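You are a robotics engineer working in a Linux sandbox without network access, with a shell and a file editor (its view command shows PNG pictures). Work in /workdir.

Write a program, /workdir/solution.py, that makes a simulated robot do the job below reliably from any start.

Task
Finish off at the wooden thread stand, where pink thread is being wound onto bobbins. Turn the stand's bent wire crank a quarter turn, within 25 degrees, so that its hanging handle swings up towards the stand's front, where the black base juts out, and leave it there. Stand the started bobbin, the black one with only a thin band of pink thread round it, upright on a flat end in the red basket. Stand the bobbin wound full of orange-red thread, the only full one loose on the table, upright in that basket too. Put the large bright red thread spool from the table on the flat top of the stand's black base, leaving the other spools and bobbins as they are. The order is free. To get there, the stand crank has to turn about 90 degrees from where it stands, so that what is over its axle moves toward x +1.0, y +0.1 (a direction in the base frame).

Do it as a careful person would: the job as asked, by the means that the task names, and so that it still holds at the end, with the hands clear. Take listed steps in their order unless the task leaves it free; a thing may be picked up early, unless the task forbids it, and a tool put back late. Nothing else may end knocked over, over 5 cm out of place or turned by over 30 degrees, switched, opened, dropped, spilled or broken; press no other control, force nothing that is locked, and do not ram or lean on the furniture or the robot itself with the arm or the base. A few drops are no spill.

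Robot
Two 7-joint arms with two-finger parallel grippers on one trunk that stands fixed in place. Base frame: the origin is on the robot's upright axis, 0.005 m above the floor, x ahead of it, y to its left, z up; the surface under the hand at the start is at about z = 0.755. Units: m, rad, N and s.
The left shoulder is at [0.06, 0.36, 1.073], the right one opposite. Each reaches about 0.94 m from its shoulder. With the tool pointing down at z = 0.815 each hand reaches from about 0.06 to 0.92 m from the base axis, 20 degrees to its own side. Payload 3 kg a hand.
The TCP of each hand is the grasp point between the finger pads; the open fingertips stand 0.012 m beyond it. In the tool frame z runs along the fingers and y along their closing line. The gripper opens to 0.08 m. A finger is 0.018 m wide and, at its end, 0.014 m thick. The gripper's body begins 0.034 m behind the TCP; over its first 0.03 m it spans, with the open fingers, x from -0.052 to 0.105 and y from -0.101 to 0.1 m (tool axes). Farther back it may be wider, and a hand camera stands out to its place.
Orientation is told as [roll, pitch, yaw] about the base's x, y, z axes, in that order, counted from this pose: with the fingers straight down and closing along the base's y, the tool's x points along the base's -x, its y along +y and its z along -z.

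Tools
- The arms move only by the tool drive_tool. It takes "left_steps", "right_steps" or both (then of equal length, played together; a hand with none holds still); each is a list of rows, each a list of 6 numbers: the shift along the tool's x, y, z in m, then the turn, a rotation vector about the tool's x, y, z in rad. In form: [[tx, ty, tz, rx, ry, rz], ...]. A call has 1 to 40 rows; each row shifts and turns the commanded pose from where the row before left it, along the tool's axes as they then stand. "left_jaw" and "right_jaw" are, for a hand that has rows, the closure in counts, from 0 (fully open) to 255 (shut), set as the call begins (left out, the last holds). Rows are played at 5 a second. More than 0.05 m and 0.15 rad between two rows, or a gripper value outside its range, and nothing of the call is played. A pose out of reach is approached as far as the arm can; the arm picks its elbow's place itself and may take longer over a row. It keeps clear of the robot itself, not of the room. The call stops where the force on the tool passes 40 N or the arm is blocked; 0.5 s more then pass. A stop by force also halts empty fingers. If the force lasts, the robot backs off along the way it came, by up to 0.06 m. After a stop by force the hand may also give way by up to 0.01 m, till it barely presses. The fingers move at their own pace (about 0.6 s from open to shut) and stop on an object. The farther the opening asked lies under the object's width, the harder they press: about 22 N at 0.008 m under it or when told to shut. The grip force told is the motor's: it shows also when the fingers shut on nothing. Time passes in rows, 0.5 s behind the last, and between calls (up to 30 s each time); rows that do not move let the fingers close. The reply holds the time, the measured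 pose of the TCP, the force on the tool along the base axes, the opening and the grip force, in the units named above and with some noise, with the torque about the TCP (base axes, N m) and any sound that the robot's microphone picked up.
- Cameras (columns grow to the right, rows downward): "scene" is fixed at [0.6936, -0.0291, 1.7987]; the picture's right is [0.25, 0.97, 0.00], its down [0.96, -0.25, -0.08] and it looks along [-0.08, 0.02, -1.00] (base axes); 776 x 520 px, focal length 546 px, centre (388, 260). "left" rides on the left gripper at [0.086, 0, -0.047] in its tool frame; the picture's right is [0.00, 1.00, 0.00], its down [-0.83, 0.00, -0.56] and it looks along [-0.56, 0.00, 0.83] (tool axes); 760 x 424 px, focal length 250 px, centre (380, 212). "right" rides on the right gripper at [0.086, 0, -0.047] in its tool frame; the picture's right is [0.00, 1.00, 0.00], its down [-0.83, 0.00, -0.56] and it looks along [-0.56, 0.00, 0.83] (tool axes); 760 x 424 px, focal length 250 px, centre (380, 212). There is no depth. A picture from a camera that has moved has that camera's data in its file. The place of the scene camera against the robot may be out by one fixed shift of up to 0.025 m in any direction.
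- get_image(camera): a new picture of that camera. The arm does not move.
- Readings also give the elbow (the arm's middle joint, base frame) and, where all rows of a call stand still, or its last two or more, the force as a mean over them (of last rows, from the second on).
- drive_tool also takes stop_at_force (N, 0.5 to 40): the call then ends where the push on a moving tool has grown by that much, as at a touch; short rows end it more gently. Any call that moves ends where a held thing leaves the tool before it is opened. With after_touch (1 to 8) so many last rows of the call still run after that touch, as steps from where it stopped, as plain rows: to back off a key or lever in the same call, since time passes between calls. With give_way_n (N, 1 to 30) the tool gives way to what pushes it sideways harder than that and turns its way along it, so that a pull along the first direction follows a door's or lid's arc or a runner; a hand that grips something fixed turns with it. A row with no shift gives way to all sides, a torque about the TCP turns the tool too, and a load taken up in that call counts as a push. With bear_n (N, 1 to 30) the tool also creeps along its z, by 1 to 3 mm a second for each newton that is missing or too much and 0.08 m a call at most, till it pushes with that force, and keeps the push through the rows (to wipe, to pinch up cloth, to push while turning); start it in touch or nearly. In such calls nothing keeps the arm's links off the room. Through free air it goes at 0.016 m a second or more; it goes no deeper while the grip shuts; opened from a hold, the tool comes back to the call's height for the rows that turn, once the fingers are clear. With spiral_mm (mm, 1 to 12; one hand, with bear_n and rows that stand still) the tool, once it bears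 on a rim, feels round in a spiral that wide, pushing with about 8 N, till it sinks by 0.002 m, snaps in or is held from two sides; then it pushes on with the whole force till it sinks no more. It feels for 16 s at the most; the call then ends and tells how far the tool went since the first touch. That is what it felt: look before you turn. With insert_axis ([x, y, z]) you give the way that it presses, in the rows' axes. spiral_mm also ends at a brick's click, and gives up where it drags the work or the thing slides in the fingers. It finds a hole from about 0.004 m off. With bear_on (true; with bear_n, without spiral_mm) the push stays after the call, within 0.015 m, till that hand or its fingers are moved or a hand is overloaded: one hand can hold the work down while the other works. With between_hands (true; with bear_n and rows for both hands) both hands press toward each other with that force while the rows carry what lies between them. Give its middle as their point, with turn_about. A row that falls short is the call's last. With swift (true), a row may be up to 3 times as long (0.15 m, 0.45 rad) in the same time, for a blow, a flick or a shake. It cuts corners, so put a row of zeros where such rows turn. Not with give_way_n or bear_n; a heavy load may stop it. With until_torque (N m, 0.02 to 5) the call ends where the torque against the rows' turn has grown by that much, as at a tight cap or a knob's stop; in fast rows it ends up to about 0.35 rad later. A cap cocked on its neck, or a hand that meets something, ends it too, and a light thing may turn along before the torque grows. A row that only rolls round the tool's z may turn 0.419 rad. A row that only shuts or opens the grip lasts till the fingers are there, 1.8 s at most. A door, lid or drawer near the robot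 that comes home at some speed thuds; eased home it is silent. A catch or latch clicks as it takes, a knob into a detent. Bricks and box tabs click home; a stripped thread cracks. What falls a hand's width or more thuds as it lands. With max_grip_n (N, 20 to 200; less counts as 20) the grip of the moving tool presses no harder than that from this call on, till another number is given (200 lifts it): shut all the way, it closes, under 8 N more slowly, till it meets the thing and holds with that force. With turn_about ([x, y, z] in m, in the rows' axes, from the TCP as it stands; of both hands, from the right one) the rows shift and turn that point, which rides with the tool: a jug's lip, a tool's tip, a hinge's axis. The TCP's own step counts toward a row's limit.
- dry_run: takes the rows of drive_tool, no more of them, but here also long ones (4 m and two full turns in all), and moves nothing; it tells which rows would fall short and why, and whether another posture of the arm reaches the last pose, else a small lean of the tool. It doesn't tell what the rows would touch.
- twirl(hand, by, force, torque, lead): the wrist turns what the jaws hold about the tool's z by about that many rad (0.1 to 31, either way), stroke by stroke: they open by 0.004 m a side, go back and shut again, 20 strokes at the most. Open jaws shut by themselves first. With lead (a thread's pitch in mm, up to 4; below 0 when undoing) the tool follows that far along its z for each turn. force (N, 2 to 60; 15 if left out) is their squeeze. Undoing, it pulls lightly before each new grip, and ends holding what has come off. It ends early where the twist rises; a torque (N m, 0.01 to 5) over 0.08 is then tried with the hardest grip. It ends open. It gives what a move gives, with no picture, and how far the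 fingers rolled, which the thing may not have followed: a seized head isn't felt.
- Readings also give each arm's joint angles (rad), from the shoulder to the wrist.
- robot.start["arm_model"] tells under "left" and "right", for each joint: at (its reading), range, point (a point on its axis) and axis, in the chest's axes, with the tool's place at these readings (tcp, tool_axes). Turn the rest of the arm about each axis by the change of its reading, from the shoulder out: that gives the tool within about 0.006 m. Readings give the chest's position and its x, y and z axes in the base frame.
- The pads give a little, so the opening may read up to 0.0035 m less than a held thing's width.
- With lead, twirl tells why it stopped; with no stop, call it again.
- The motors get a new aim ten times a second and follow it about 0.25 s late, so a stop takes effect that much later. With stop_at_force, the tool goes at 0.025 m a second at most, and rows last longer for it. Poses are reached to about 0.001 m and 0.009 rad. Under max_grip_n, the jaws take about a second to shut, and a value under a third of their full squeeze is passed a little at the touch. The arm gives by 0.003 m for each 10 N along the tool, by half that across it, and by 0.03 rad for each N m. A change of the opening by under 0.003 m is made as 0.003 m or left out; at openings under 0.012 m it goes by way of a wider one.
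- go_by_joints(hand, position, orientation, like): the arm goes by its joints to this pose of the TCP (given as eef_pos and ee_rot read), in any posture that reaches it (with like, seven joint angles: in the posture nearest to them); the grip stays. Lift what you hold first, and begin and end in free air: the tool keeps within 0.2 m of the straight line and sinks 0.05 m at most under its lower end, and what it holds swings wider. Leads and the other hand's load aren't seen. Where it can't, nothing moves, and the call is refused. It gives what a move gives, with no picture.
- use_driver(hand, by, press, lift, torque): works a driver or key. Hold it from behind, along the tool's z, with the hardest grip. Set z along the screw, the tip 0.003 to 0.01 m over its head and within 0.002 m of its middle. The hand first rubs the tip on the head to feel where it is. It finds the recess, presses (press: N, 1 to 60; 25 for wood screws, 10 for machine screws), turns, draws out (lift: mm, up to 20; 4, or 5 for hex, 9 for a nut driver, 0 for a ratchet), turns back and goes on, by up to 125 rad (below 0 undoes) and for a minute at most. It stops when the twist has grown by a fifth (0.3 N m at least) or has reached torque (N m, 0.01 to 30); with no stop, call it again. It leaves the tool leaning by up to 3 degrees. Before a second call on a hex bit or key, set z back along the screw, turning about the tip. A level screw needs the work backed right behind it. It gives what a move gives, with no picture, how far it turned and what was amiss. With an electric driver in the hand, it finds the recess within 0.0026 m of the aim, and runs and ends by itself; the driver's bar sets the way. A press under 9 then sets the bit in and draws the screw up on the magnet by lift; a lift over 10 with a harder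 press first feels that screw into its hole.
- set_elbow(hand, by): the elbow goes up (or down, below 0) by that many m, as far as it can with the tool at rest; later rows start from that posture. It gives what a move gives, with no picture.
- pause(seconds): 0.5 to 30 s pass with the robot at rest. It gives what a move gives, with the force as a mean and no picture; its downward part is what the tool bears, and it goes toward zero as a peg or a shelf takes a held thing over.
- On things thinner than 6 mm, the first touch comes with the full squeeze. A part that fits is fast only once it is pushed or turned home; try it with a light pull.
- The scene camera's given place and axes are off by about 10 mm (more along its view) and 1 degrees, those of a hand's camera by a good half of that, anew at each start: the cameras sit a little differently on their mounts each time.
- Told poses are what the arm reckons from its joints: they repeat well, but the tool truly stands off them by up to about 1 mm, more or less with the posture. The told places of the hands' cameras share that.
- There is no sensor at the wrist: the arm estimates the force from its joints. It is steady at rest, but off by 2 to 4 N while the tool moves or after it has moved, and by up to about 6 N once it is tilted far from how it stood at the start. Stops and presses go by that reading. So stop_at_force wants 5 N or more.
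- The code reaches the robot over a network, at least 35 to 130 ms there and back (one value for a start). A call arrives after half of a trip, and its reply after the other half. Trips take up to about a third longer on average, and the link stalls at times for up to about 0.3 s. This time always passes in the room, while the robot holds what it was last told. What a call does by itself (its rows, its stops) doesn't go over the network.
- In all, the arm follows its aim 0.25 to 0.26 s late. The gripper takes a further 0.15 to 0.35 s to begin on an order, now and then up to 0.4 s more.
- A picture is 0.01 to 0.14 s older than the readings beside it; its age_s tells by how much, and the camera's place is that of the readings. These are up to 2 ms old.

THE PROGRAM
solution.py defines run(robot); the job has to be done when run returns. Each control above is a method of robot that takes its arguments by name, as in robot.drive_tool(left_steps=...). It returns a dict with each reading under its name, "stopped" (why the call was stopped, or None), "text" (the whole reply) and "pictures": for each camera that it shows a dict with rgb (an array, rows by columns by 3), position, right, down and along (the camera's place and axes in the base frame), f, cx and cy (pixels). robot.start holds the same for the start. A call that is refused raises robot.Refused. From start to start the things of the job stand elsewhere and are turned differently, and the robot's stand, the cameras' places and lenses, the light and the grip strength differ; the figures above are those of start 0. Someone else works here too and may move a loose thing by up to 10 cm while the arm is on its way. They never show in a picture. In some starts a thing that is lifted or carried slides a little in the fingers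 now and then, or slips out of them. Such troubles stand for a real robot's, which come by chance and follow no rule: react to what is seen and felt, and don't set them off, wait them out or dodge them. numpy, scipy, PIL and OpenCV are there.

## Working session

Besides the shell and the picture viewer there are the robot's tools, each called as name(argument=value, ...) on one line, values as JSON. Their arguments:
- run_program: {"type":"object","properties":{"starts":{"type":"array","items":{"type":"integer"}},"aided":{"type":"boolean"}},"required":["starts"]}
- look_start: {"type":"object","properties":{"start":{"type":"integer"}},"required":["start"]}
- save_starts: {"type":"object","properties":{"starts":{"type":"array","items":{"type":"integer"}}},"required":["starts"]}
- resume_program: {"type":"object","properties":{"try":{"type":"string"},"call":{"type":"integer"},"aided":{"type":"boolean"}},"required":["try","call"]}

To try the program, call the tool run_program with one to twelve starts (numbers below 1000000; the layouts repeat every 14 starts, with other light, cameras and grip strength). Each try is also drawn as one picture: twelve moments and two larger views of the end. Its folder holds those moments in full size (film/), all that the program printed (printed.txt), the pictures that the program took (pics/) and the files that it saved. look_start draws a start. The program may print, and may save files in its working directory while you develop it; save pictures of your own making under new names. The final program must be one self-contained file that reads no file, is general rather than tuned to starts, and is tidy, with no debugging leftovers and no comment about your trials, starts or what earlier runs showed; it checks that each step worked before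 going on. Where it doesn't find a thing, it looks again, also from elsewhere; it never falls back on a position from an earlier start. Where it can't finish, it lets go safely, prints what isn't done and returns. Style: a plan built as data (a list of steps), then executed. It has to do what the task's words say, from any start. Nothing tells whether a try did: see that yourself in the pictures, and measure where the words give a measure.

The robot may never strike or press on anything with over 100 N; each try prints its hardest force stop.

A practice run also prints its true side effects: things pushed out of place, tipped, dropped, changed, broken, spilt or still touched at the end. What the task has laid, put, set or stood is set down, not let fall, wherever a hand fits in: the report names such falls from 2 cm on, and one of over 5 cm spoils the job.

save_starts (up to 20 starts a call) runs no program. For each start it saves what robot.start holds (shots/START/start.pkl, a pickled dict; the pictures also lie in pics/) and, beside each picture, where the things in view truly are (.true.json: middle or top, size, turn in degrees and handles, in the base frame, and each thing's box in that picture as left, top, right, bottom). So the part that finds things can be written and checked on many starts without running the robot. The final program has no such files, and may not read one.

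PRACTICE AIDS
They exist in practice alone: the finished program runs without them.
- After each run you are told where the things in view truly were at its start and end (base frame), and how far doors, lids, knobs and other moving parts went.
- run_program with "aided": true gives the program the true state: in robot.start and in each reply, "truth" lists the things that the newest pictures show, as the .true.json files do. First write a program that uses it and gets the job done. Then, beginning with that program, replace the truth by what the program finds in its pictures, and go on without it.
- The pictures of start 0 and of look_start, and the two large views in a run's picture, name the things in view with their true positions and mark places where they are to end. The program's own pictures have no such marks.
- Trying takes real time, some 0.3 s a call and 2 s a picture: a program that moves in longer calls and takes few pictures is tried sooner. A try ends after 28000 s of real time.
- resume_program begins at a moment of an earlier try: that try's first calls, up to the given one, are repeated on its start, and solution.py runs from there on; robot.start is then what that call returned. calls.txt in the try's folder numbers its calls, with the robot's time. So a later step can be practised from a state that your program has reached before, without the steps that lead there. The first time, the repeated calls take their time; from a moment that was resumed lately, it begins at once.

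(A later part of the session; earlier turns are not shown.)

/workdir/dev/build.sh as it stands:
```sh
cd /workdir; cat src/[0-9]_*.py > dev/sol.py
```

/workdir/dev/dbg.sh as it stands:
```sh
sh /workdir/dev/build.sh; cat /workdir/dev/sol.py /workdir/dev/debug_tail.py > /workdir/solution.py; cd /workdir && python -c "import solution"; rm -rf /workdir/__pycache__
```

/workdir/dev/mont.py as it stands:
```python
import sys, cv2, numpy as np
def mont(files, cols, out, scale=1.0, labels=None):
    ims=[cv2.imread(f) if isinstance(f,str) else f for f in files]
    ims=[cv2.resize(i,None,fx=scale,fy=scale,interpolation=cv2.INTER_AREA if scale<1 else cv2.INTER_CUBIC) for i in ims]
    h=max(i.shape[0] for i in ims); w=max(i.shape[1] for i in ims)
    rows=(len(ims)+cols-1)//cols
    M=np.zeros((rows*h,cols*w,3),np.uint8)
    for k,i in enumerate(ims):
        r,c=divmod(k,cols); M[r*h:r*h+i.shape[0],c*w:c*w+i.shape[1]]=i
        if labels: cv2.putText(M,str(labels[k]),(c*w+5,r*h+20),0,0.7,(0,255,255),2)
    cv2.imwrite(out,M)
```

run_program(starts=[100,101,102,103,104,105,106], aided=false)

```text
start 100: the program ran to its end; ended at 290 s after 186 calls; force stops 0; side effects: none; picture: runs/024_start100/film.png
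truly, at the start (base frame, m): stand crank middle [0.854, -0.011, 0.965], turned to 0.0 degrees (shut 0.0, open 360.0); started bobbin middle [0.458, 0.058, 0.779], turned -36.0 degrees; red basket top [0.716, -0.183, 0.768], turned -94.0 degrees; wound bobbin middle [0.444, -0.031, 0.779], turned -57.0 degrees; large thread spool middle [0.443, 0.158, 0.784], turned -90.0 degrees; thread stand base top [0.778, 0.062, 0.843], turned -90.0 degrees; filament tape roll middle [0.547, -0.465, 0.825], turned 119.0 degrees; right lid clip middle [0.592, 0.4, 0.859], turned to 0.0 degrees (shut 0.0, open 95.0); yellow lure middle [0.775, 0.432, 0.908], turned -131.0 degrees; open carton middle [0.643, -0.422, 0.811], turned -95.0 degrees; foam tape roll middle [0.871, 0.311, 0.935], turned -90.0 degrees; tall reel box lid middle [0.865, 0.313, 0.922], turned to -0.0 degrees (shut 0.0, open 120.0); gold line spool middle [0.714, -0.449, 0.814], turned -90.0 degrees; clip lid middle [0.591, 0.467, 0.868], turned -90.0 degrees; wound bobbin middle [0.654, -0.474, 0.784], turned 3.0 degrees; wound bobbin middle [0.723, -0.262, 0.783], turned -12.0 degrees
truly, at the end (base frame, m): stand crank middle [0.844, -0.012, 0.982], turned to -89.0 degrees (shut 0.0, open 360.0); started bobbin middle [0.642, -0.171, 0.783], turned -38.0 degrees; red basket top [0.716, -0.183, 0.768], turned -94.0 degrees; wound bobbin middle [0.668, -0.2, 0.783], turned 11.0 degrees; large thread spool middle [0.76, 0.034, 0.863], turned 106.0 degrees; thread stand base top [0.779, 0.06, 0.843], turned -89.0 degrees; yellow lure middle [0.775, 0.432, 0.908], turned -131.0 degrees; clear box middle [0.591, 0.467, 0.817], turned -90.0 degrees; medium silver lure middle [0.587, 0.468, 0.777], turned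 -75.0 degrees; medium silver lure middle [0.615, 0.493, 0.777], turned -77.0 degrees; purple lid middle [0.59, 0.463, 0.769], turned -88.0 degrees; long silver lure middle [0.615, 0.43, 0.777], turned 81.0 degrees; red-headed lure middle [0.889, -0.318, 0.922], turned 5.0 degrees
truly, parts that move: stand crank turns from 0 (shut) to 360 (open) degrees: 0 at the start, -89.1 to 0 on the way, -89 at the end; right lid clip turns from 0 (shut) to 95 (open) degrees: 0 at the start, 0 to 0 on the way, 0 at the end; tall reel box lid turns from 0 (shut) to 120 (open) degrees: -0 at the start, -0 to -0 on the way, -0 at the end; back lid clip turns from 0 (shut) to 95 (open) degrees: 0 at the start, 0 to 0 on the way, 0 at the end; supply spool turns from 0 (shut) to 360 (open) degrees: 0 at the start, 0 to 0 on the way, 0 at the end; front lid clip turns from 0 (shut) to 95 (open) degrees: 0 at the start, 0 to 0 on the way, 0 at the end; left lid clip turns from 0 (shut) to 95 (open) degrees: 0 at the start, 0 to 0 on the way, 0 at the end; squat reel box lid turns from 0 (shut) to 120 (open) degrees: -0 at the start, -0 to -0 on the way, -0 at the end
While trying to put the large spool on the stand's base: it slipped out of the fingers.

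start 101: the program ran to its end; ended at 709 s after 487 calls; force stops 0; side effects: started bobbin tipped; started bobbin on the floor; picture: runs/024_start101/film.png
truly, at the start (base frame, m): stand crank middle [0.924, -0.08, 0.952], turned to 0.0 degrees (shut 0.0, open 360.0); started bobbin middle [0.53, -0.014, 0.766], turned -129.0 degrees; red basket top [0.769, -0.236, 0.755], turned -100.0 degrees; wound bobbin middle [0.446, -0.053, 0.766], turned 19.0 degrees; large thread spool middle [0.533, 0.131, 0.772], turned -96.0 degrees; thread stand base top [0.856, 0.0, 0.83], turned -96.0 degrees; right lid clip middle [0.707, 0.357, 0.846], turned to 0.0 degrees (shut 0.0, open 95.0); empty bobbin middle [0.713, 0.214, 0.766], turned -58.0 degrees; empty bobbin middle [0.746, 0.202, 0.766], turned -57.0 degrees; empty bobbin middle [0.749, 0.167, 0.766], turned -35.0 degrees; empty bobbin middle [0.738, 0.238, 0.766], turned -82.0 degrees; empty bobbin middle [0.733, 0.272, 0.766], turned -45.0 degrees; front lid clip middle [0.618, 0.432, 0.846], turned to 0.0 degrees (shut 0.0, open 95.0); empty bobbin middle [0.774, 0.228, 0.766], turned -36.0 degrees; clip lid middle [0.713, 0.422, 0.855], turned -96.0 degrees; empty bobbin middle [0.767, 0.262, 0.766], turned -71.0 degrees
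truly, at the end (base frame, m): stand crank middle [0.914, -0.081, 0.97], turned to -89.6 degrees (shut 0.0, open 360.0); red basket top [0.769, -0.236, 0.755], turned -100.0 degrees; wound bobbin middle [0.72, -0.249, 0.77], turned -158.0 degrees; large thread spool middle [0.832, -0.031, 0.85], turned -80.0 degrees; thread stand base top [0.857, -0.002, 0.83], turned -95.0 degrees; front lid clip middle [0.618, 0.432, 0.846], turned to 0.0 degrees (shut 0.0, open 95.0); clip lid middle [0.713, 0.422, 0.855], turned -96.0 degrees; left lid clip middle [0.72, 0.488, 0.846], turned to 0.0 degrees (shut 0.0, open 95.0); right lid clip middle [0.707, 0.357, 0.846], turned to 0.0 degrees (shut 0.0, open 95.0)
truly, parts that move: stand crank turns from 0 (shut) to 360 (open) degrees: 0 at the start, -89.6 to 0 on the way, -89.6 at the end; right lid clip turns from 0 (shut) to 95 (open) degrees: 0 at the start, 0 to 0 on the way, 0 at the end; front lid clip turns from 0 (shut) to 95 (open) degrees: 0 at the start, 0 to 0 on the way, 0 at the end; left lid clip turns from 0 (shut) to 95 (open) degrees: 0 at the start, 0 to 0 on the way, 0 at the end; back lid clip turns from 0 (shut) to 95 (open) degrees: 0 at the start, 0 to 0 on the way, 0 at the end; supply spool turns from 0 (shut) to 360 (open) degrees: 0 at the start, 0 to 0 on the way, 0 at the end
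While trying to stand the wound bobbin in the basket: it slipped out of the fingers.
While trying to stand the started bobbin in the basket: it slipped out of the fingers.
While trying to stand the started bobbin in the basket: the started bobbin is nowhere in sight.
While trying to stand the started bobbin in the basket: the started bobbin is nowhere in sight.
While trying to stand the started bobbin in the basket: the started bobbin is nowhere in sight.
While trying to stand the started bobbin in the basket: the started bobbin is nowhere in sight.
While trying to stand the started bobbin in the basket: the started bobbin is nowhere in sight.
While trying to stand the started bobbin in the basket: the started bobbin is nowhere in sight.
While trying to stand the started bobbin in the basket: the started bobbin is nowhere in sight.
While trying to stand the started bobbin in the basket: the started bobbin is nowhere in sight.
While trying to stand the started bobbin in the basket: the started bobbin is nowhere in sight.
While trying to stand the started bobbin in the basket: the started bobbin is nowhere in sight.
Not done: stand the started bobbin in the basket.

start 102: the program ran to its end; ended at 589 s after 377 calls; force stops 0; side effects: none; picture: runs/024_start102/film.png
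truly, at the start (base frame, m): stand crank middle [0.901, -0.007, 0.967], turned to 0.0 degrees (shut 0.0, open 360.0); started bobbin middle [0.592, 0.021, 0.781], turned -81.0 degrees; red basket top [0.754, -0.172, 0.77], turned -97.0 degrees; wound bobbin middle [0.409, -0.06, 0.781], turned 9.0 degrees; large thread spool middle [0.498, 0.182, 0.786], turned -92.0 degrees; thread stand base top [0.829, 0.069, 0.845], turned -92.0 degrees; filament tape roll middle [0.576, -0.444, 0.824], turned 116.0 degrees; open carton middle [0.67, -0.408, 0.811], turned -98.0 degrees; right lid clip middle [0.66, 0.417, 0.861], turned to 0.0 degrees (shut 0.0, open 95.0); gold line spool middle [0.735, -0.437, 0.815], turned -92.0 degrees; wound bobbin middle [0.677, -0.458, 0.786], turned 0.0 degrees; front lid clip middle [0.567, 0.487, 0.861], turned to 0.0 degrees (shut 0.0, open 95.0); wound bobbin middle [0.757, -0.252, 0.785], turned -15.0 degrees; clip lid middle [0.662, 0.483, 0.87], turned -92.0 degrees; tan line spool middle [0.735, -0.437, 0.785], turned -62.0 degrees; empty bobbin middle [0.674, 0.275, 0.781], turned -54.0 degrees
truly, at the end (base frame, m): stand crank middle [0.891, -0.008, 0.984], turned to -87.5 degrees (shut 0.0, open 360.0); started bobbin middle [0.69, -0.148, 0.785], turned 164.0 degrees; red basket top [0.754, -0.172, 0.77], turned -97.0 degrees; wound bobbin middle [0.704, -0.187, 0.785], turned 44.0 degrees; large thread spool middle [0.81, 0.037, 0.864], turned -76.0 degrees; thread stand base top [0.83, 0.068, 0.845], turned -92.0 degrees; front lid clip middle [0.567, 0.487, 0.861], turned to 0.0 degrees (shut 0.0, open 95.0); clip lid middle [0.662, 0.483, 0.87], turned -92.0 degrees; left lid clip middle [0.665, 0.549, 0.861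], turned to 0.0 degrees (shut 0.0, open 95.0); right lid clip middle [0.66, 0.417, 0.861], turned to 0.0 degrees (shut 0.0, open 95.0); clear box middle [0.662, 0.483, 0.819], turned -92.0 degrees; back lid clip middle [0.758, 0.479, 0.861], turned to 0.0 degrees (shut 0.0, open 95.0)
truly, parts that move: stand crank turns from 0 (shut) to 360 (open) degrees: 0 at the start, -87.5 to 0.1 on the way, -87.5 at the end; right lid clip turns from 0 (shut) to 95 (open) degrees: 0 at the start, 0 to 0 on the way, 0 at the end; front lid clip turns from 0 (shut) to 95 (open) degrees: 0 at the start, 0 to 0 on the way, 0 at the end; supply spool turns from 0 (shut) to 360 (open) degrees: 0 at the start, 0 to 284.9 on the way, 284.9 at the end; left lid clip turns from 0 (shut) to 95 (open) degrees: 0 at the start, 0 to 0 on the way, 0 at the end; back lid clip turns from 0 (shut) to 95 (open) degrees: 0 at the start, 0 to 0 on the way, 0 at the end
While trying to stand the wound bobbin in the basket: the wound bobbin is nowhere in sight.
While trying to stand the wound bobbin in the basket: the wound bobbin is nowhere in sight.
While trying to stand the wound bobbin in the basket: the wound bobbin is nowhere in sight.
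While trying to stand the wound bobbin in the basket: the wound bobbin is nowhere in sight.
While trying to stand the wound bobbin in the basket: the wound bobbin is nowhere in sight.
While trying to stand the wound bobbin in the basket: the wound bobbin is nowhere in sight.
While trying to stand the wound bobbin in the basket: the wound bobbin is nowhere in sight.
While trying to stand the started bobbin in the basket: something is under the started bobbin.

start 103: the program ran to its end; ended at 294 s after 182 calls; force stops 0; side effects: none; picture: runs/024_start103/film.png
truly, at the start (base frame, m): stand crank middle [0.857, -0.05, 0.951], turned to 0.0 degrees (shut 0.0, open 360.0); started bobbin middle [0.568, -0.024, 0.765], turned 153.0 degrees; red basket top [0.716, -0.218, 0.754], turned -95.0 degrees; wound bobbin middle [0.389, -0.039, 0.765], turned 2.0 degrees; large thread spool middle [0.449, 0.128, 0.77], turned -91.0 degrees; thread stand base top [0.783, 0.025, 0.829], turned -91.0 degrees; red-headed lure middle [0.886, -0.357, 0.908], turned 3.0 degrees; red basket middle [0.716, -0.218, 0.791], turned -95.0 degrees; wound bobbin middle [0.721, -0.294, 0.768], turned -13.0 degrees; wound bobbin middle [0.717, -0.242, 0.768], turned -37.0 degrees; gold lure middle [0.898, -0.322, 0.9], turned -4.0 degrees; wound bobbin middle [0.741, -0.269, 0.768], turned -33.0 degrees; wound bobbin middle [0.752, -0.301, 0.768], turned -14.0 degrees; right lid clip middle [0.603, 0.367, 0.845], turned to 0.0 degrees (shut 0.0, open 95.0); wound bobbin middle [0.714, -0.204, 0.768], turned -43.0 degrees; open carton middle [0.638, -0.456, 0.797], turned -96.0 degrees
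truly, at the end (base frame, m): stand crank middle [0.847, -0.051, 0.968], turned to -88.9 degrees (shut 0.0, open 360.0); started bobbin middle [0.646, -0.207, 0.768], turned 151.0 degrees; red basket top [0.716, -0.218, 0.754], turned -95.0 degrees; wound bobbin middle [0.669, -0.232, 0.768], turned 39.0 degrees; large thread spool middle [0.762, -0.015, 0.849], turned -105.0 degrees; thread stand base top [0.783, 0.023, 0.829], turned -90.0 degrees; front lid clip middle [0.509, 0.435, 0.845], turned to 0.0 degrees (shut 0.0, open 95.0); left lid clip middle [0.605, 0.5, 0.845], turned to 0.0 degrees (shut 0.0, open 95.0); clip lid middle [0.604, 0.434, 0.854], turned -91.0 degrees; right lid clip middle [0.603, 0.367, 0.845], turned to 0.0 degrees (shut 0.0, open 95.0); back lid clip middle [0.699, 0.432, 0.845], turned to 0.0 degrees (shut 0.0, open 95.0); clear box middle [0.604, 0.434, 0.803], turned -91.0 degrees; yellow lure middle [0.787, 0.395, 0.895], turned -132.0 degrees; squat reel box lid middle [0.782, 0.544, 0.868], turned to -0.0 degrees (shut 0.0, open 120.0)
truly, parts that move: stand crank turns from 0 (shut) to 360 (open) degrees: 0 at the start, -89.9 to 0.1 on the way, -88.9 at the end; right lid clip turns from 0 (shut) to 95 (open) degrees: 0 at the start, 0 to 0 on the way, 0 at the end; supply spool turns from 0 (shut) to 360 (open) degrees: 0 at the start, 0 to 278.9 on the way, 278.9 at the end; front lid clip turns from 0 (shut) to 95 (open) degrees: 0 at the start, 0 to 0 on the way, 0 at the end; back lid clip turns from 0 (shut) to 95 (open) degrees: 0 at the start, 0 to 0 on the way, 0 at the end; tall reel box lid turns from 0 (shut) to 120 (open) degrees: -0 at the start, -0 to -0 on the way, -0 at the end; left lid clip turns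 from 0 (shut) to 95 (open) degrees: 0 at the start, 0 to 0 on the way, 0 at the end; squat reel box lid turns from 0 (shut) to 120 (open) degrees: -0 at the start, -0 to -0 on the way, -0 at the end
While trying to stand the wound bobbin in the basket: the wound bobbin is no longer where it was.

start 104: the program ran to its end; ended at 297 s after 188 calls; force stops 0; side effects: none; picture: runs/024_start104/film.png
truly, at the start (base frame, m): stand crank middle [0.926, -0.06, 0.953], turned to 0.1 degrees (shut 0.0, open 360.0); started bobbin middle [0.477, -0.007, 0.768], turned -18.0 degrees; red basket top [0.771, -0.216, 0.756], turned -100.0 degrees; wound bobbin middle [0.414, -0.071, 0.768], turned 156.0 degrees; large thread spool middle [0.534, 0.15, 0.773], turned -95.0 degrees; thread stand base top [0.858, 0.021, 0.831], turned -95.0 degrees; filament tape roll middle [0.574, -0.479, 0.814], turned 113.0 degrees; right lid clip middle [0.707, 0.377, 0.847], turned to 0.0 degrees (shut 0.0, open 95.0); empty bobbin middle [0.714, 0.234, 0.768], turned -57.0 degrees; empty bobbin middle [0.75, 0.188, 0.768], turned -35.0 degrees; empty bobbin middle [0.747, 0.222, 0.768], turned -57.0 degrees; supply spool middle [0.936, 0.008, 0.968], turned to 0.0 degrees (shut 0.0, open 360.0); empty bobbin middle [0.739, 0.258, 0.768], turned -82.0 degrees; empty bobbin middle [0.788, 0.21, 0.768], turned -90.0 degrees; empty bobbin middle [0.734, 0.293, 0.768], turned -45.0 degrees; empty bobbin middle [0.775, 0.248, 0.768], turned -36.0 degrees
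truly, at the end (base frame, m): stand crank middle [0.916, -0.059, 0.971], turned to -90.1 degrees (shut 0.0, open 360.0); started bobbin middle [0.67, -0.196, 0.772], turned -27.0 degrees; red basket top [0.771, -0.216, 0.756], turned -100.0 degrees; wound bobbin middle [0.709, -0.21, 0.772], turned 174.0 degrees; large thread spool middle [0.842, 0.071, 0.851], turned -110.0 degrees; thread stand base top [0.859, 0.021, 0.831], turned -95.0 degrees; front lid clip middle [0.619, 0.452, 0.848], turned to 0.0 degrees (shut 0.0, open 95.0); clip lid middle [0.714, 0.443, 0.856], turned -95.0 degrees; left lid clip middle [0.72, 0.509, 0.848], turned to 0.0 degrees (shut 0.0, open 95.0); right lid clip middle [0.707, 0.377, 0.847], turned to 0.0 degrees (shut 0.0, open 95.0)
truly, parts that move: stand crank turns from 0 (shut) to 360 (open) degrees: 0.1 at the start, -90.4 to 0.1 on the way, -90.1 at the end; right lid clip turns from 0 (shut) to 95 (open) degrees: 0 at the start, 0 to 0 on the way, 0 at the end; supply spool turns from 0 (shut) to 360 (open) degrees: 0 at the start, 0 to 0 on the way, 0 at the end; front lid clip turns from 0 (shut) to 95 (open) degrees: 0 at the start, 0 to 0 on the way, 0 at the end; back lid clip turns from 0 (shut) to 95 (open) degrees: 0 at the start, 0 to 0 on the way, 0 at the end; left lid clip turns from 0 (shut) to 95 (open) degrees: 0 at the start, 0 to 0 on the way, 0 at the end
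While trying to stand the started bobbin in the basket: the started bobbin is no longer where it was.

start 105: the program ran to its end; ended at 475 s after 299 calls; force stops 0; side effects: none; picture: runs/024_start105/film.png
truly, at the start (base frame, m): stand crank middle [0.933, -0.121, 0.96], turned to 0.0 degrees (shut 0.0, open 360.0); started bobbin middle [0.615, 0.01, 0.774], turned 115.0 degrees; red basket top [0.777, -0.276, 0.763], turned -100.0 degrees; wound bobbin middle [0.534, -0.173, 0.774], turned 17.0 degrees; large thread spool middle [0.542, 0.091, 0.779], turned -96.0 degrees; thread stand base top [0.865, -0.04, 0.838], turned -96.0 degrees; right lid clip middle [0.717, 0.317, 0.854], turned to 0.0 degrees (shut 0.0, open 95.0); clip lid middle [0.723, 0.382, 0.863], turned -96.0 degrees; front lid clip middle [0.629, 0.392, 0.854], turned to 0.0 degrees (shut 0.0, open 95.0); empty bobbin middle [0.723, 0.174, 0.774], turned -58.0 degrees; empty bobbin middle [0.743, 0.232, 0.774], turned -45.0 degrees; empty bobbin middle [0.748, 0.198, 0.774], turned -82.0 degrees; empty bobbin middle [0.755, 0.162, 0.774], turned -57.0 degrees; empty bobbin middle [0.776, 0.222, 0.774], turned -71.0 degrees; empty bobbin middle [0.783, 0.188, 0.774], turned -37.0 degrees; empty bobbin middle [0.758, 0.127, 0.774], turned -36.0 degrees
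truly, at the end (base frame, m): stand crank middle [0.923, -0.122, 0.978], turned to -91.3 degrees (shut 0.0, open 360.0); started bobbin middle [0.71, -0.258, 0.778], turned 84.0 degrees; red basket top [0.777, -0.276, 0.763], turned -100.0 degrees; wound bobbin middle [0.73, -0.288, 0.778], turned 63.0 degrees; large thread spool middle [0.845, -0.074, 0.858], turned 100.0 degrees; thread stand base top [0.866, -0.042, 0.838], turned -95.0 degrees; front lid clip middle [0.629, 0.392, 0.854], turned to 0.0 degrees (shut 0.0, open 95.0); left lid clip middle [0.73, 0.448, 0.854], turned to 0.0 degrees (shut 0.0, open 95.0); clip lid middle [0.723, 0.382, 0.863], turned -96.0 degrees
truly, parts that move: stand crank turns from 0 (shut) to 360 (open) degrees: 0 at the start, -91.6 to 0.1 on the way, -91.3 at the end; right lid clip turns from 0 (shut) to 95 (open) degrees: 0 at the start, 0 to 0 on the way, 0 at the end; front lid clip turns from 0 (shut) to 95 (open) degrees: 0 at the start, 0 to 0 on the way, 0 at the end; left lid clip turns from 0 (shut) to 95 (open) degrees: 0 at the start, 0 to 0 on the way, 0 at the end; back lid clip turns from 0 (shut) to 95 (open) degrees: 0 at the start, 0 to 0 on the way, 0 at the end; supply spool turns from 0 (shut) to 360 (open) degrees: 0 at the start, 0 to 169.8 on the way, 169.8 at the end
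While trying to stand the wound bobbin in the basket: the wound bobbin is no longer where it was.
While trying to stand the wound bobbin in the basket: it slipped out of the fingers.
While trying to stand the wound bobbin in the basket: it slipped out of the fingers.
While trying to put the large spool on the stand's base: it slipped out of the fingers.
While trying to put the large spool on the stand's base: it slipped out of the fingers.

start 106: the program ran to its end; ended at 278 s after 171 calls; force stops 0; side effects: none; picture: runs/024_start106/film.png
truly, at the start (base frame, m): stand crank middle [0.93, -0.073, 0.953], turned to 0.0 degrees (shut 0.0, open 360.0); started bobbin middle [0.657, 0.024, 0.767], turned -50.0 degrees; red basket top [0.773, -0.227, 0.756], turned -101.0 degrees; wound bobbin middle [0.516, -0.012, 0.767], turned 112.0 degrees; large thread spool middle [0.541, 0.142, 0.772], turned -96.0 degrees; thread stand base top [0.863, 0.008, 0.831], turned -96.0 degrees; right lid clip middle [0.718, 0.366, 0.847], turned to 0.0 degrees (shut 0.0, open 95.0); clip lid middle [0.725, 0.432, 0.856], turned -96.0 degrees; front lid clip middle [0.63, 0.442, 0.847], turned to 0.0 degrees (shut 0.0, open 95.0); empty bobbin middle [0.722, 0.223, 0.767], turned -58.0 degrees; empty bobbin middle [0.748, 0.247, 0.767], turned -83.0 degrees; empty bobbin middle [0.743, 0.282, 0.767], turned -46.0 degrees; empty bobbin middle [0.755, 0.211, 0.767], turned -57.0 degrees; empty bobbin middle [0.758, 0.176, 0.767], turned -36.0 degrees; back lid clip middle [0.819, 0.421, 0.847], turned to 0.0 degrees (shut 0.0, open 95.0); yellow lure middle [0.903, 0.376, 0.888], turned -137.0 degrees
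truly, at the end (base frame, m): stand crank middle [0.92, -0.073, 0.971], turned to -91.7 degrees (shut 0.0, open 360.0); started bobbin middle [0.705, -0.206, 0.771], turned -59.0 degrees; red basket top [0.773, -0.227, 0.756], turned -101.0 degrees; wound bobbin middle [0.725, -0.24, 0.771], turned 142.0 degrees; large thread spool middle [0.846, -0.021, 0.851], turned -82.0 degrees; thread stand base top [0.863, 0.007, 0.831], turned -96.0 degrees; front lid clip middle [0.63, 0.442, 0.847], turned to 0.0 degrees (shut 0.0, open 95.0); clip lid middle [0.725, 0.432, 0.856], turned -96.0 degrees; left lid clip middle [0.732, 0.498, 0.847], turned to 0.0 degrees (shut 0.0, open 95.0); right lid clip middle [0.718, 0.366, 0.847], turned to 0.0 degrees (shut 0.0, open 95.0)
truly, parts that move: stand crank turns from 0 (shut) to 360 (open) degrees: 0 at the start, -91.7 to 0.1 on the way, -91.7 at the end; right lid clip turns from 0 (shut) to 95 (open) degrees: 0 at the start, 0 to 0 on the way, 0 at the end; front lid clip turns from 0 (shut) to 95 (open) degrees: 0 at the start, 0 to 0 on the way, 0 at the end; back lid clip turns from 0 (shut) to 95 (open) degrees: 0 at the start, 0 to 0 on the way, 0 at the end; left lid clip turns from 0 (shut) to 95 (open) degrees: 0 at the start, 0 to 0 on the way, 0 at the end; supply spool turns from 0 (shut) to 360 (open) degrees: 0 at the start, 0 to 325.1 on the way, 325.1 at the end
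```

View /workdir/runs/024_start101/film.png

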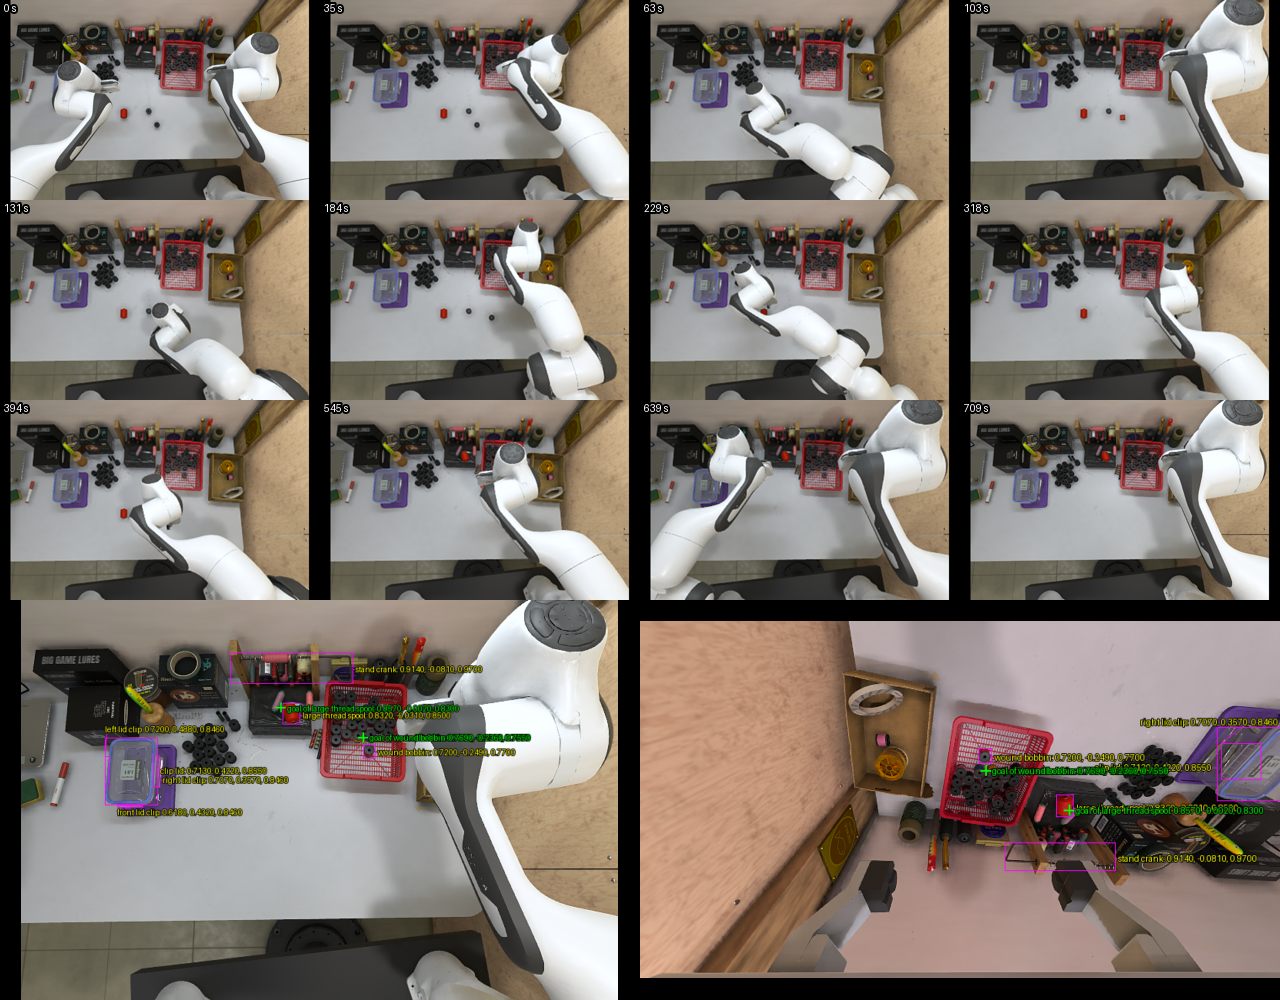

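```bash
cd /workdir && ls runs/024_start101 runs/024_start101/pics | head -40; head -c 1500 runs/024_start101/calls.txt; cat dev/tr.sh; cat dev/debug_tail.py; cat dev/data.py
```

```text
runs/024_start101:
calls.txt
film
film.png
pics
printed.txt
solution.py

runs/024_start101/pics:
000_left.json
000_left.png
000_right.json
000_right.png
000_scene.json
000_scene.png
003_left.json
003_left.png
006_left.json
006_left.png
008_left.json
008_left.png
011_left.json
011_left.png
013_left.json
013_left.png
016_left.json
016_left.png
018_left.json
018_left.png
021_left.json
021_left.png
026_right.json
026_right.png
028_right.json
028_right.png
031_right.json
031_right.png
033_right.json
033_right.png
035_right.json
1 1.8 s drive_tool
2 3.4 s drive_tool
3 3.5 s get_image
4 6.0 s drive_tool
5 6.1 s get_image
6 8.6 s drive_tool
7 8.7 s get_image
8 11.1 s drive_tool
9 11.2 s get_image
10 13.6 s drive_tool
11 13.8 s get_image
12 16.2 s drive_tool
13 16.3 s get_image
14 18.7 s drive_tool
15 18.9 s get_image
16 21.5 s drive_tool
17 21.6 s get_image
18 24.8 s go_by_joints
19 27.9 s drive_tool
20 29.9 s drive_tool
21 30.1 s get_image
22 32.5 s drive_tool
23 32.6 s get_image
24 35.1 s drive_tool
25 35.2 s get_image
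26 37.7 s drive_tool
27 37.8 s get_image
28 40.0 s drive_tool
29 40.1 s get_image
30 42.4 s drive_tool
31 42.5 s get_image
32 45.0 s drive_tool
33 45.1 s get_image
34 47.7 s drive_tool
35 47.9 s get_image
36 56.0 s drive_tool
37 56.1 s get_image
38 57.9 s drive_tool
39 58.0 s get_image
40 59.5 s drive_tool
41 59.6 s get_image
42 63.4 s drive_tool
43 63.5 s get_image
44 66.1 s drive_tool
45 66.2 s get_image
46 66.6 s dry_run
47 67.8 s drive_tool
48 70.8 s drive_tool
49 71.0 s get_image
50 73.6 s drive_tool
51 75.8 s drive_tool
52 77.2 s drive_tool
53 78.6 s drive_tool
54 80.3 s drive_tool
55 83.1 s drive_tool
56 83.2 s get_image
57 84.9 s drive_tool
58 85.0 s get_image
59 86.4 s drive_tool
60 86.5 s get_image
61 90.4 s drive_tool
62 90.5 s get_image
63 93.2 s drive_tool
64 93.3 s get_image
65 96.4 s drive_tool
66 96.5 s get_image
67 98.8 s drive_tool
68 98.9 s get_image
69 102.7 s drive_tool
70 102.8 s dry_run
71 105.5 s drive_tool
72 105.6 s get_image
73 107.5 s drive_tool
74 107.6 s ggrep -v -E "   name|sight|find_basket|feel|  fit|close_on|added_bobb|seek_at|pick |calibrate|SOUND|best_place" /workdir/runs/$1/trace.txt | sed -E 's/T\([BS],\[[^]]*\],[^)]*\) \(/(/; s/np.float64//g; s/ +/ /g' | cut -c1-170


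# ================================================================ tracing (development only)
import pickle, time as _time, functools, traceback
np.set_printoptions(suppress=True, precision=4, linewidth=200)
_LOG = []; _JOINTS = []; _STATE = {'t': 0, 'tag': '', 'calls': 0}
def _short(x):
    if isinstance(x, Pose): return f"P({np.round(x.position,4)},{np.round(x.attitude,1)})"
    if isinstance(x, Thing): return f"T({'B' if x.form is BOBBIN else 'S'},{np.round(x.centre,4)},{x.slope}/{round(x.heading)},s{x.scale:.3f},sup{x.support:.2f}/{x.agreement:.2f})"
    if isinstance(x, Arm): return x.side
    if isinstance(x, Hold): return [k for k, v in globals().items() if v is x][0]
    if isinstance(x, Stand): return f"Stand({np.round(x.origin,4)},{x.yaw:.1f},sw{x.swing:.1f})"
    if isinstance(x, Basket): return f"Basket({np.round(x.origin,4)},{x.yaw:.1f},{x.scale:.3f})"
    if isinstance(x, dict): return '{' + ','.join(f'{k}:{_short(v)}' for k, v in x.items()) + '}'
    if isinstance(x, (tuple, list)): return f'[{len(x)}]' if len(x) > 4 or (x and isinstance(x[0], View)) else '(' + ','.join(map(_short, x)) + ')'
    if isinstance(x, np.ndarray): return str(np.round(x, 4)) if x.size < 8 else f'a{x.shape}'
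    if isinstance(x, (Clutter, Job, View)): return '.'
    if isinstance(x, (float, np.floating)): return f'{x:.4f}'
    return str(x)
def _say(*a): print(f"#{_STATE['calls']} t{_STATE['t']:.0f}", *a)
def _trace(owner, name, after=None):
    f = owner[name] if isinstance(owner, dict) else getattr(owner, name)
    @functools.wraps(f)
    def g(*a, **k):
        old = _STATE['tag']; _STATE['tag'] = old + '/' + name
        try: r = f(*a, **k)
        finally: _STATE['tag'] = old
        _say(name, *[_short(x) for x in a if _short(x) != '.'], '->', _short(r), after(a, r) if after else '')
        return r
    if isinstance(owner, dict): owner[name] = g
    else: setattr(owner, name, g)
for _n in ['sight', 'best_grasp', 'pick', 'set_down', 'coax', 'locate']: _trace(Job, _n)
_trace(Job, 'best_place', lambda a, r: f"room {a[4].flat[a[5].argmax()]:.4f} merit {a[5].max():.4f}")
_trace(Job, 'inspect_crank', lambda a, r: _short(a[0].stand))
_trace(Job, 'seek_at_goal'); _trace(globals(), 'spool_on_base'); _trace(globals(), 'added_bobbins')
_trace(Arm, 'feel', lambda a, r: f"{(a[0].pose.position - a[1].position) * 1000}")
_trace(Arm, 'close_on', lambda a, r: a[0].opening)
for _n in ['calibrate', 'find_basket', 'find_stand']: _trace(globals(), _n)
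def _quiet(owner, name, when):
    f = getattr(owner, name)
    def g(self, views, *a, **k):
        r = f(self, views, *a, **k)
        if when(views): _say('  fit', _STATE['tag'], _short(r))
        return r
    setattr(owner, name, g)
_quiet(Thing, 'refitted', lambda v: _STATE['tag'].endswith('pick') or _STATE['tag'] == '')
_quiet(Basket, 'refitted', lambda v: len(v) == 1)
_quiet(Stand, 'refitted', lambda v: 'find_stand' not in _STATE['tag'])
_name_of = name_of
def name_of(thing, views):
    r = _name_of(thing, views)
    if r or (thing.support > 0.9): _say('   name', _short(thing), _short(thing.band(views)), r)
    return r
_look = Arm.look
def _logged_look(self):
    v = _look(self); _LOG.append((_STATE['calls'], _STATE['tag'], self.side, _STATE['picture'], v.tool, _STATE.get('truth'))); return v
Arm.look = _logged_look
class _Spy:
    def __init__(self, robot): self._r = robot
    def __getattr__(self, n):
        f = getattr(self._r, n)
        if n in ('start', 'Refused'): return f
        def g(**k):
            r = f(**k); _STATE['calls'] += 1; _STATE['t'] = r.get('time', _STATE['t'])
            if n == 'get_image': _STATE['picture'] = r['pictures'][k['camera']]; _STATE['truth'] = r.get('truth')
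            if n in ('drive_tool', 'go_by_joints', 'set_elbow'):
                for side in ('left', 'right'):
                    if f'{side}_steps' in k or k.get('hand') == side:
                        _JOINTS.append((_STATE['calls'], _STATE['tag'], side, r[f'{side}_eef_pos'], np.degrees(r[f'{side}_ee_rot']).round(1).tolist(), r[f'{side}_joint angles'], r[f'{side}_elbow'], r[f'{side}_width'], r[f'{side}_force'], k.get(f'{side}_steps')))
            if _STATE['calls'] > 700: raise RuntimeError('too long')
            if r.get('stopped') and 'as much as was asked' not in r['stopped']: _say('STOPPED', r['stopped'])
            if n == 'dry_run' and 'short' in r['text']: _say('dry', r['text'][:150])
            if 'sound' in str(r.get('text')) or 'hear' in str(r.get('text')): _say('SOUND', [l for l in r['text'].split('\n') if 'sound' in l or 'hear' in l])
            return r
        return g
_run = run; _Job_init = Job.__init__
def _init(self, robot): _Job_init(self, robot); _STATE['job'] = self
Job.__init__ = _init
def run(robot):
    import io, sys
    out = sys.stdout; sys.stdout = open('trace.txt', 'w')
    try: _run(_Spy(robot))
    except Exception: traceback.print_exc(file=sys.stdout)
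    finally:
        _say('end'); sys.stdout.close(); sys.stdout = out
        print(''.join(l for l in open('trace.txt') if not l.startswith('#'))[:700])
        pickle.dump(_JOINTS, open('joints.pkl', 'wb'))
        del _LOG[230:]
        for e in _LOG: e[3]['rgb'] = cv2.imencode('.jpg', e[3]['rgb'], [cv2.IMWRITE_JPEG_QUALITY, 97, cv2.IMWRITE_JPEG_SAMPLING_FACTOR, 0x111111])[1]
        pickle.dump((_LOG, {a.side: a.mount_error for a in _STATE['job'].arms}), open('log.pkl', 'wb'))
import sys,pickle,glob,os,time; sys.path.insert(0,'/workdir/dev')
os.system('sh /workdir/dev/build.sh')
from sol import *
from mont import mont
np.set_printoptions(suppress=True,precision=4,linewidth=200)
def tool_of(pic):
    C=np.column_stack([pic['right'],pic['down'],pic['along']]); M=np.array([[0,-0.8268,-0.5625],[1,0,0],[0,-0.5625,0.8268]])
    R=C@M.T; return np.array(pic['position'])-R@CAMERA_IN_TOOL,R,0.08
def load(s,run='006',cal=True):
    L=pickle.load(open(f'/workdir/runs/{run}_start{s}/log.pkl','rb')); D={}; T={}
    for t in L[0][2]['truth']: T.setdefault(t['name'],t)
    for tag,cam,r in L[1:]:
        p=r['pictures'][cam]; D.setdefault((cam,tag),[]).append(View(p,tool_of(p) if cam!='scene' else None))
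    if cal:
        m=pickle.load(open('/workdir/dev/mounts.pkl','rb'))
        for (cam,tag),vs in D.items():
            if cam!='scene':
                for v in vs: v.mount(m[s,cam])
    return D,T
STARTS=[0,1,2,7,8,9]
def bgr(v): return v.rgb[...,::-1].copy()
def dots(im,px,c=(0,255,255),k=1):
    for p in np.atleast_2d(px):
        if np.all(np.abs(p)<5000): cv2.circle(im,(int(round((p[0]+.5)*k)),int(round((p[1]+.5)*k))),1,c,-1)
def loadrun(d):
    """list of (call,tag,side,View,truth)"""
    L,M=pickle.load(open(f'/workdir/runs/{d}/log.pkl','rb')); out=[]
    for call,tag,side,p,tool,truth in L:
        p=dict(p); p['rgb']=cv2.imdecode(p['rgb'],1); v=View(p,tool)
        if M[side] is not None: v.mount(M[side])
        out.append((call,tag,side,v,truth))
    return out
def views(R,a,b): return [e[3] for e in R if a<=e[0]<=b]
```

```bash
cd /workdir && sed -n 120,185p runs/024_start101/calls.txt | tr '\n' ';'; ls runs/024_start101/pics/*.png | xargs -n1 basename | tr '\n' ' ' | cut -c1-1500; cat dev/mont.py; cat runs/024_start101/pics/003_left.json
```

```text
120 181.9 s drive_tool;121 182.0 s get_image;122 183.6 s drive_tool;123 183.8 s get_image;124 185.3 s drive_tool;125 185.5 s get_image;126 187.8 s go_by_joints;127 190.2 s drive_tool;128 190.4 s get_image;129 193.2 s drive_tool;130 193.3 s get_image;131 193.6 s dry_run;132 195.4 s drive_tool;133 197.5 s drive_tool;134 197.6 s get_image;135 200.0 s drive_tool;136 202.1 s drive_tool;137 203.3 s drive_tool;138 204.8 s dry_run;139 208.1 s drive_tool;140 208.2 s get_image;141 209.8 s drive_tool;142 211.3 s drive_tool;143 215.2 s drive_tool;144 216.4 s drive_tool;145 218.0 s drive_tool;146 219.5 s drive_tool;147 221.7 s drive_tool;148 221.8 s get_image;149 223.6 s drive_tool;150 223.8 s get_image;151 225.3 s drive_tool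;152 225.5 s get_image;153 229.2 s drive_tool;154 229.3 s get_image;155 231.7 s drive_tool;156 231.8 s get_image;157 232.3 s dry_run;158 234.1 s drive_tool;159 236.3 s drive_tool;160 236.5 s get_image;161 239.1 s drive_tool;162 241.5 s drive_tool;163 242.7 s drive_tool;164 243.6 s dry_run;165 246.9 s drive_tool;166 248.7 s drive_tool;167 250.9 s drive_tool;168 251.1 s get_image;169 252.7 s drive_tool;170 252.8 s get_image;171 254.4 s drive_tool;172 254.6 s get_image;173 257.8 s drive_tool;174 257.9 s get_image;175 260.7 s drive_tool;176 260.8 s get_image;177 264.9 s drive_tool;178 266.4 s go_by_joints;179 268.7 s drive_tool;180 268.8 s get_image;181 270.7 s drive_tool;182 270.8 s get_image;183 272.8 s drive_tool;184 272.9 s get_image;185 274.8 s drive_tool;000_left.png 000_right.png 000_scene.png 003_left.png 006_left.png 008_left.png 011_left.png 013_left.png 016_left.png 018_left.png 021_left.png 026_right.png 028_right.png 031_right.png 033_right.png 035_right.png 038_right.png 040_right.png 043_right.png 046_right.png 048_right.png 050_right.png 053_right.png 055_right.png 060_right.png 069_right.png 071_right.png 073_right.png 076_right.png 078_right.png 081_right.png 083_right.png 088_right.png 090_right.png 093_right.png 096_right.png 111_right.png 113_right.png 116_right.png 118_right.png 120_right.png 124_right.png 126_right.png 128_right.png 132_right.png 146_right.png 149_right.png 151_right.png 154_right.png 156_right.png 161_right.png 168_right.png 177_right.png 179_right.png 181_right.png 184_right.png 186_right.png 190_right.png 199_right.png 201_right.png 204_right.png 206_right.png 208_right.png 213_left.png 215_left.png 217_left.png 219_left.png 221_left.png 226_right.png 228_right.png 230_right.png 232_right.png 234_right.png 239_left.png 241_left.png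 243_left.png 245_left.png 247_left.png 252_right.png 254_right.png 256_right.png 258_right.png 260_right.png 265_left.png 267_left.png 269_left.png 271_left.png 273_left.png 277_right.png 280_right.png 282_right.png 284_right.png 286_right.png 290_left.png 292_left.png 295_left.png 297_left.png 299_left.png 303_right.png 305_right.png 307_right.png 309_right.png 312_right.png 316_left.png 318_left.png 320_left.png 322_left.png 324_left.png 329_right.png 331_righ
import sys, cv2, numpy as np
def mont(files, cols, out, scale=1.0, labels=None):
    ims=[cv2.imread(f) if isinstance(f,str) else f for f in files]
    ims=[cv2.resize(i,None,fx=scale,fy=scale,interpolation=cv2.INTER_AREA if scale<1 else cv2.INTER_CUBIC) for i in ims]
    h=max(i.shape[0] for i in ims); w=max(i.shape[1] for i in ims)
    rows=(len(ims)+cols-1)//cols
    M=np.zeros((rows*h,cols*w,3),np.uint8)
    for k,i in enumerate(ims):
        r,c=divmod(k,cols); M[r*h:r*h+i.shape[0],c*w:c*w+i.shape[1]]=i
        if labels: cv2.putText(M,str(labels[k]),(c*w+5,r*h+20),0,0.7,(0,255,255),2)
    cv2.imwrite(out,M)
{"position": [0.466, 0.2492, 1.1471], "right": [-0.0017, 1.0, 0.0007], "down": [0.8271, 0.001, 0.5622], "along": [0.5622, 0.0014, -0.8271], "f": 250.5, "cx": 380.0, "cy": 212.0, "age_s": 0.026}
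```

```bash
cd /workdir && cp solution.py dev/clean_v1.py && sh dev/dbg.sh && tail -3 solution.py
```

```text
        del _LOG[230:]
        for e in _LOG: e[3]['rgb'] = cv2.imencode('.jpg', e[3]['rgb'], [cv2.IMWRITE_JPEG_QUALITY, 97, cv2.IMWRITE_JPEG_SAMPLING_FACTOR, 0x111111])[1]
        pickle.dump((_LOG, {a.side: a.mount_error for a in _STATE['job'].arms}), open('log.pkl', 'wb'))
```

run_program(starts=[101,102], aided=true)

```text
start 101: the program ran to its end; ended at 439 s after 295 calls; force stops 0; side effects: none; picture: runs/025_start101/film.png
truly, at the start (base frame, m): stand crank middle [0.924, -0.08, 0.952], turned to 0.0 degrees (shut 0.0, open 360.0); started bobbin middle [0.53, -0.014, 0.766], turned -129.0 degrees; red basket top [0.769, -0.236, 0.755], turned -100.0 degrees; wound bobbin middle [0.446, -0.053, 0.766], turned 19.0 degrees; large thread spool middle [0.533, 0.131, 0.772], turned -96.0 degrees; thread stand base top [0.856, 0.0, 0.83], turned -96.0 degrees; right lid clip middle [0.707, 0.357, 0.846], turned to 0.0 degrees (shut 0.0, open 95.0); empty bobbin middle [0.713, 0.214, 0.766], turned -58.0 degrees; empty bobbin middle [0.746, 0.202, 0.766], turned -57.0 degrees; empty bobbin middle [0.749, 0.167, 0.766], turned -35.0 degrees; empty bobbin middle [0.738, 0.238, 0.766], turned -82.0 degrees; empty bobbin middle [0.733, 0.272, 0.766], turned -45.0 degrees; front lid clip middle [0.618, 0.432, 0.846], turned to 0.0 degrees (shut 0.0, open 95.0); empty bobbin middle [0.774, 0.228, 0.766], turned -36.0 degrees; clip lid middle [0.713, 0.422, 0.855], turned -96.0 degrees; empty bobbin middle [0.767, 0.262, 0.766], turned -71.0 degrees
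truly, at the end (base frame, m): stand crank middle [0.915, -0.081, 0.97], turned to -90.4 degrees (shut 0.0, open 360.0); started bobbin middle [0.697, -0.217, 0.77], turned -137.0 degrees; red basket top [0.769, -0.236, 0.755], turned -100.0 degrees; wound bobbin middle [0.722, -0.248, 0.77], turned -7.0 degrees; large thread spool middle [0.843, -0.03, 0.85], turned 100.0 degrees; thread stand base top [0.857, -0.001, 0.83], turned -95.0 degrees; front lid clip middle [0.618, 0.432, 0.846], turned to 0.0 degrees (shut 0.0, open 95.0); clip lid middle [0.713, 0.422, 0.855], turned -96.0 degrees; left lid clip middle [0.72, 0.488, 0.846], turned to 0.0 degrees (shut 0.0, open 95.0); right lid clip middle [0.707, 0.357, 0.846], turned to 0.0 degrees (shut 0.0, open 95.0)
truly, parts that move: stand crank turns from 0 (shut) to 360 (open) degrees: 0 at the start, -90.4 to 0 on the way, -90.4 at the end; right lid clip turns from 0 (shut) to 95 (open) degrees: 0 at the start, 0 to 0 on the way, 0 at the end; front lid clip turns from 0 (shut) to 95 (open) degrees: 0 at the start, 0 to 0 on the way, 0 at the end; left lid clip turns from 0 (shut) to 95 (open) degrees: 0 at the start, 0 to 0 on the way, 0 at the end; back lid clip turns from 0 (shut) to 95 (open) degrees: 0 at the start, 0 to 0 on the way, 0 at the end; supply spool turns from 0 (shut) to 360 (open) degrees: 0 at the start, 0 to 0 on the way, 0 at the end
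While trying to stand the wound bobbin in the basket: it slipped out of the fingers.
While trying to put the large spool on the stand's base: something is under the large spool.
While trying to put the large spool on the stand's base: it slipped out of the fingers.
While trying to put the large spool on the stand's base: it slipped out of the fingers.

start 102: the program ran to its end; ended at 267 s after 170 calls; force stops 0; side effects: none; picture: runs/025_start102/film.png
truly, at the start (base frame, m): stand crank middle [0.901, -0.007, 0.967], turned to 0.0 degrees (shut 0.0, open 360.0); started bobbin middle [0.592, 0.021, 0.781], turned -81.0 degrees; red basket top [0.754, -0.172, 0.77], turned -97.0 degrees; wound bobbin middle [0.409, -0.06, 0.781], turned 9.0 degrees; large thread spool middle [0.498, 0.182, 0.786], turned -92.0 degrees; thread stand base top [0.829, 0.069, 0.845], turned -92.0 degrees; filament tape roll middle [0.576, -0.444, 0.824], turned 116.0 degrees; open carton middle [0.67, -0.408, 0.811], turned -98.0 degrees; right lid clip middle [0.66, 0.417, 0.861], turned to 0.0 degrees (shut 0.0, open 95.0); gold line spool middle [0.735, -0.437, 0.815], turned -92.0 degrees; wound bobbin middle [0.677, -0.458, 0.786], turned 0.0 degrees; front lid clip middle [0.567, 0.487, 0.861], turned to 0.0 degrees (shut 0.0, open 95.0); wound bobbin middle [0.757, -0.252, 0.785], turned -15.0 degrees; clip lid middle [0.662, 0.483, 0.87], turned -92.0 degrees; tan line spool middle [0.735, -0.437, 0.785], turned -62.0 degrees; empty bobbin middle [0.674, 0.275, 0.781], turned -54.0 degrees
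truly, at the end (base frame, m): stand crank middle [0.89, -0.008, 0.985], turned to -90.6 degrees (shut 0.0, open 360.0); started bobbin middle [0.689, -0.148, 0.785], turned 164.0 degrees; red basket top [0.754, -0.172, 0.77], turned -97.0 degrees; wound bobbin middle [0.701, -0.19, 0.785], turned 44.0 degrees; large thread spool middle [0.808, 0.029, 0.864], turned -107.0 degrees; thread stand base top [0.829, 0.068, 0.845], turned -92.0 degrees; front lid clip middle [0.567, 0.487, 0.861], turned to 0.0 degrees (shut 0.0, open 95.0); clip lid middle [0.662, 0.483, 0.87], turned -92.0 degrees; left lid clip middle [0.665, 0.549, 0.861], turned to 0.0 degrees (shut 0.0, open 95.0); right lid clip middle [0.66, 0.417, 0.861], turned to 0.0 degrees (shut 0.0, open 95.0); clear box middle [0.662, 0.483, 0.819], turned -92.0 degrees; back lid clip middle [0.758, 0.479, 0.861], turned to 0.0 degrees (shut 0.0, open 95.0)
truly, parts that move: stand crank turns from 0 (shut) to 360 (open) degrees: 0 at the start, -91.5 to 0.1 on the way, -90.6 at the end; right lid clip turns from 0 (shut) to 95 (open) degrees: 0 at the start, 0 to 0 on the way, 0 at the end; front lid clip turns from 0 (shut) to 95 (open) degrees: 0 at the start, 0 to 0 on the way, 0 at the end; supply spool turns from 0 (shut) to 360 (open) degrees: 0 at the start, 0 to 280.9 on the way, 280.9 at the end; left lid clip turns from 0 (shut) to 95 (open) degrees: 0 at the start, 0 to 0 on the way, 0 at the end; back lid clip turns from 0 (shut) to 95 (open) degrees: 0 at the start, 0 to 0 on the way, 0 at the end
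```

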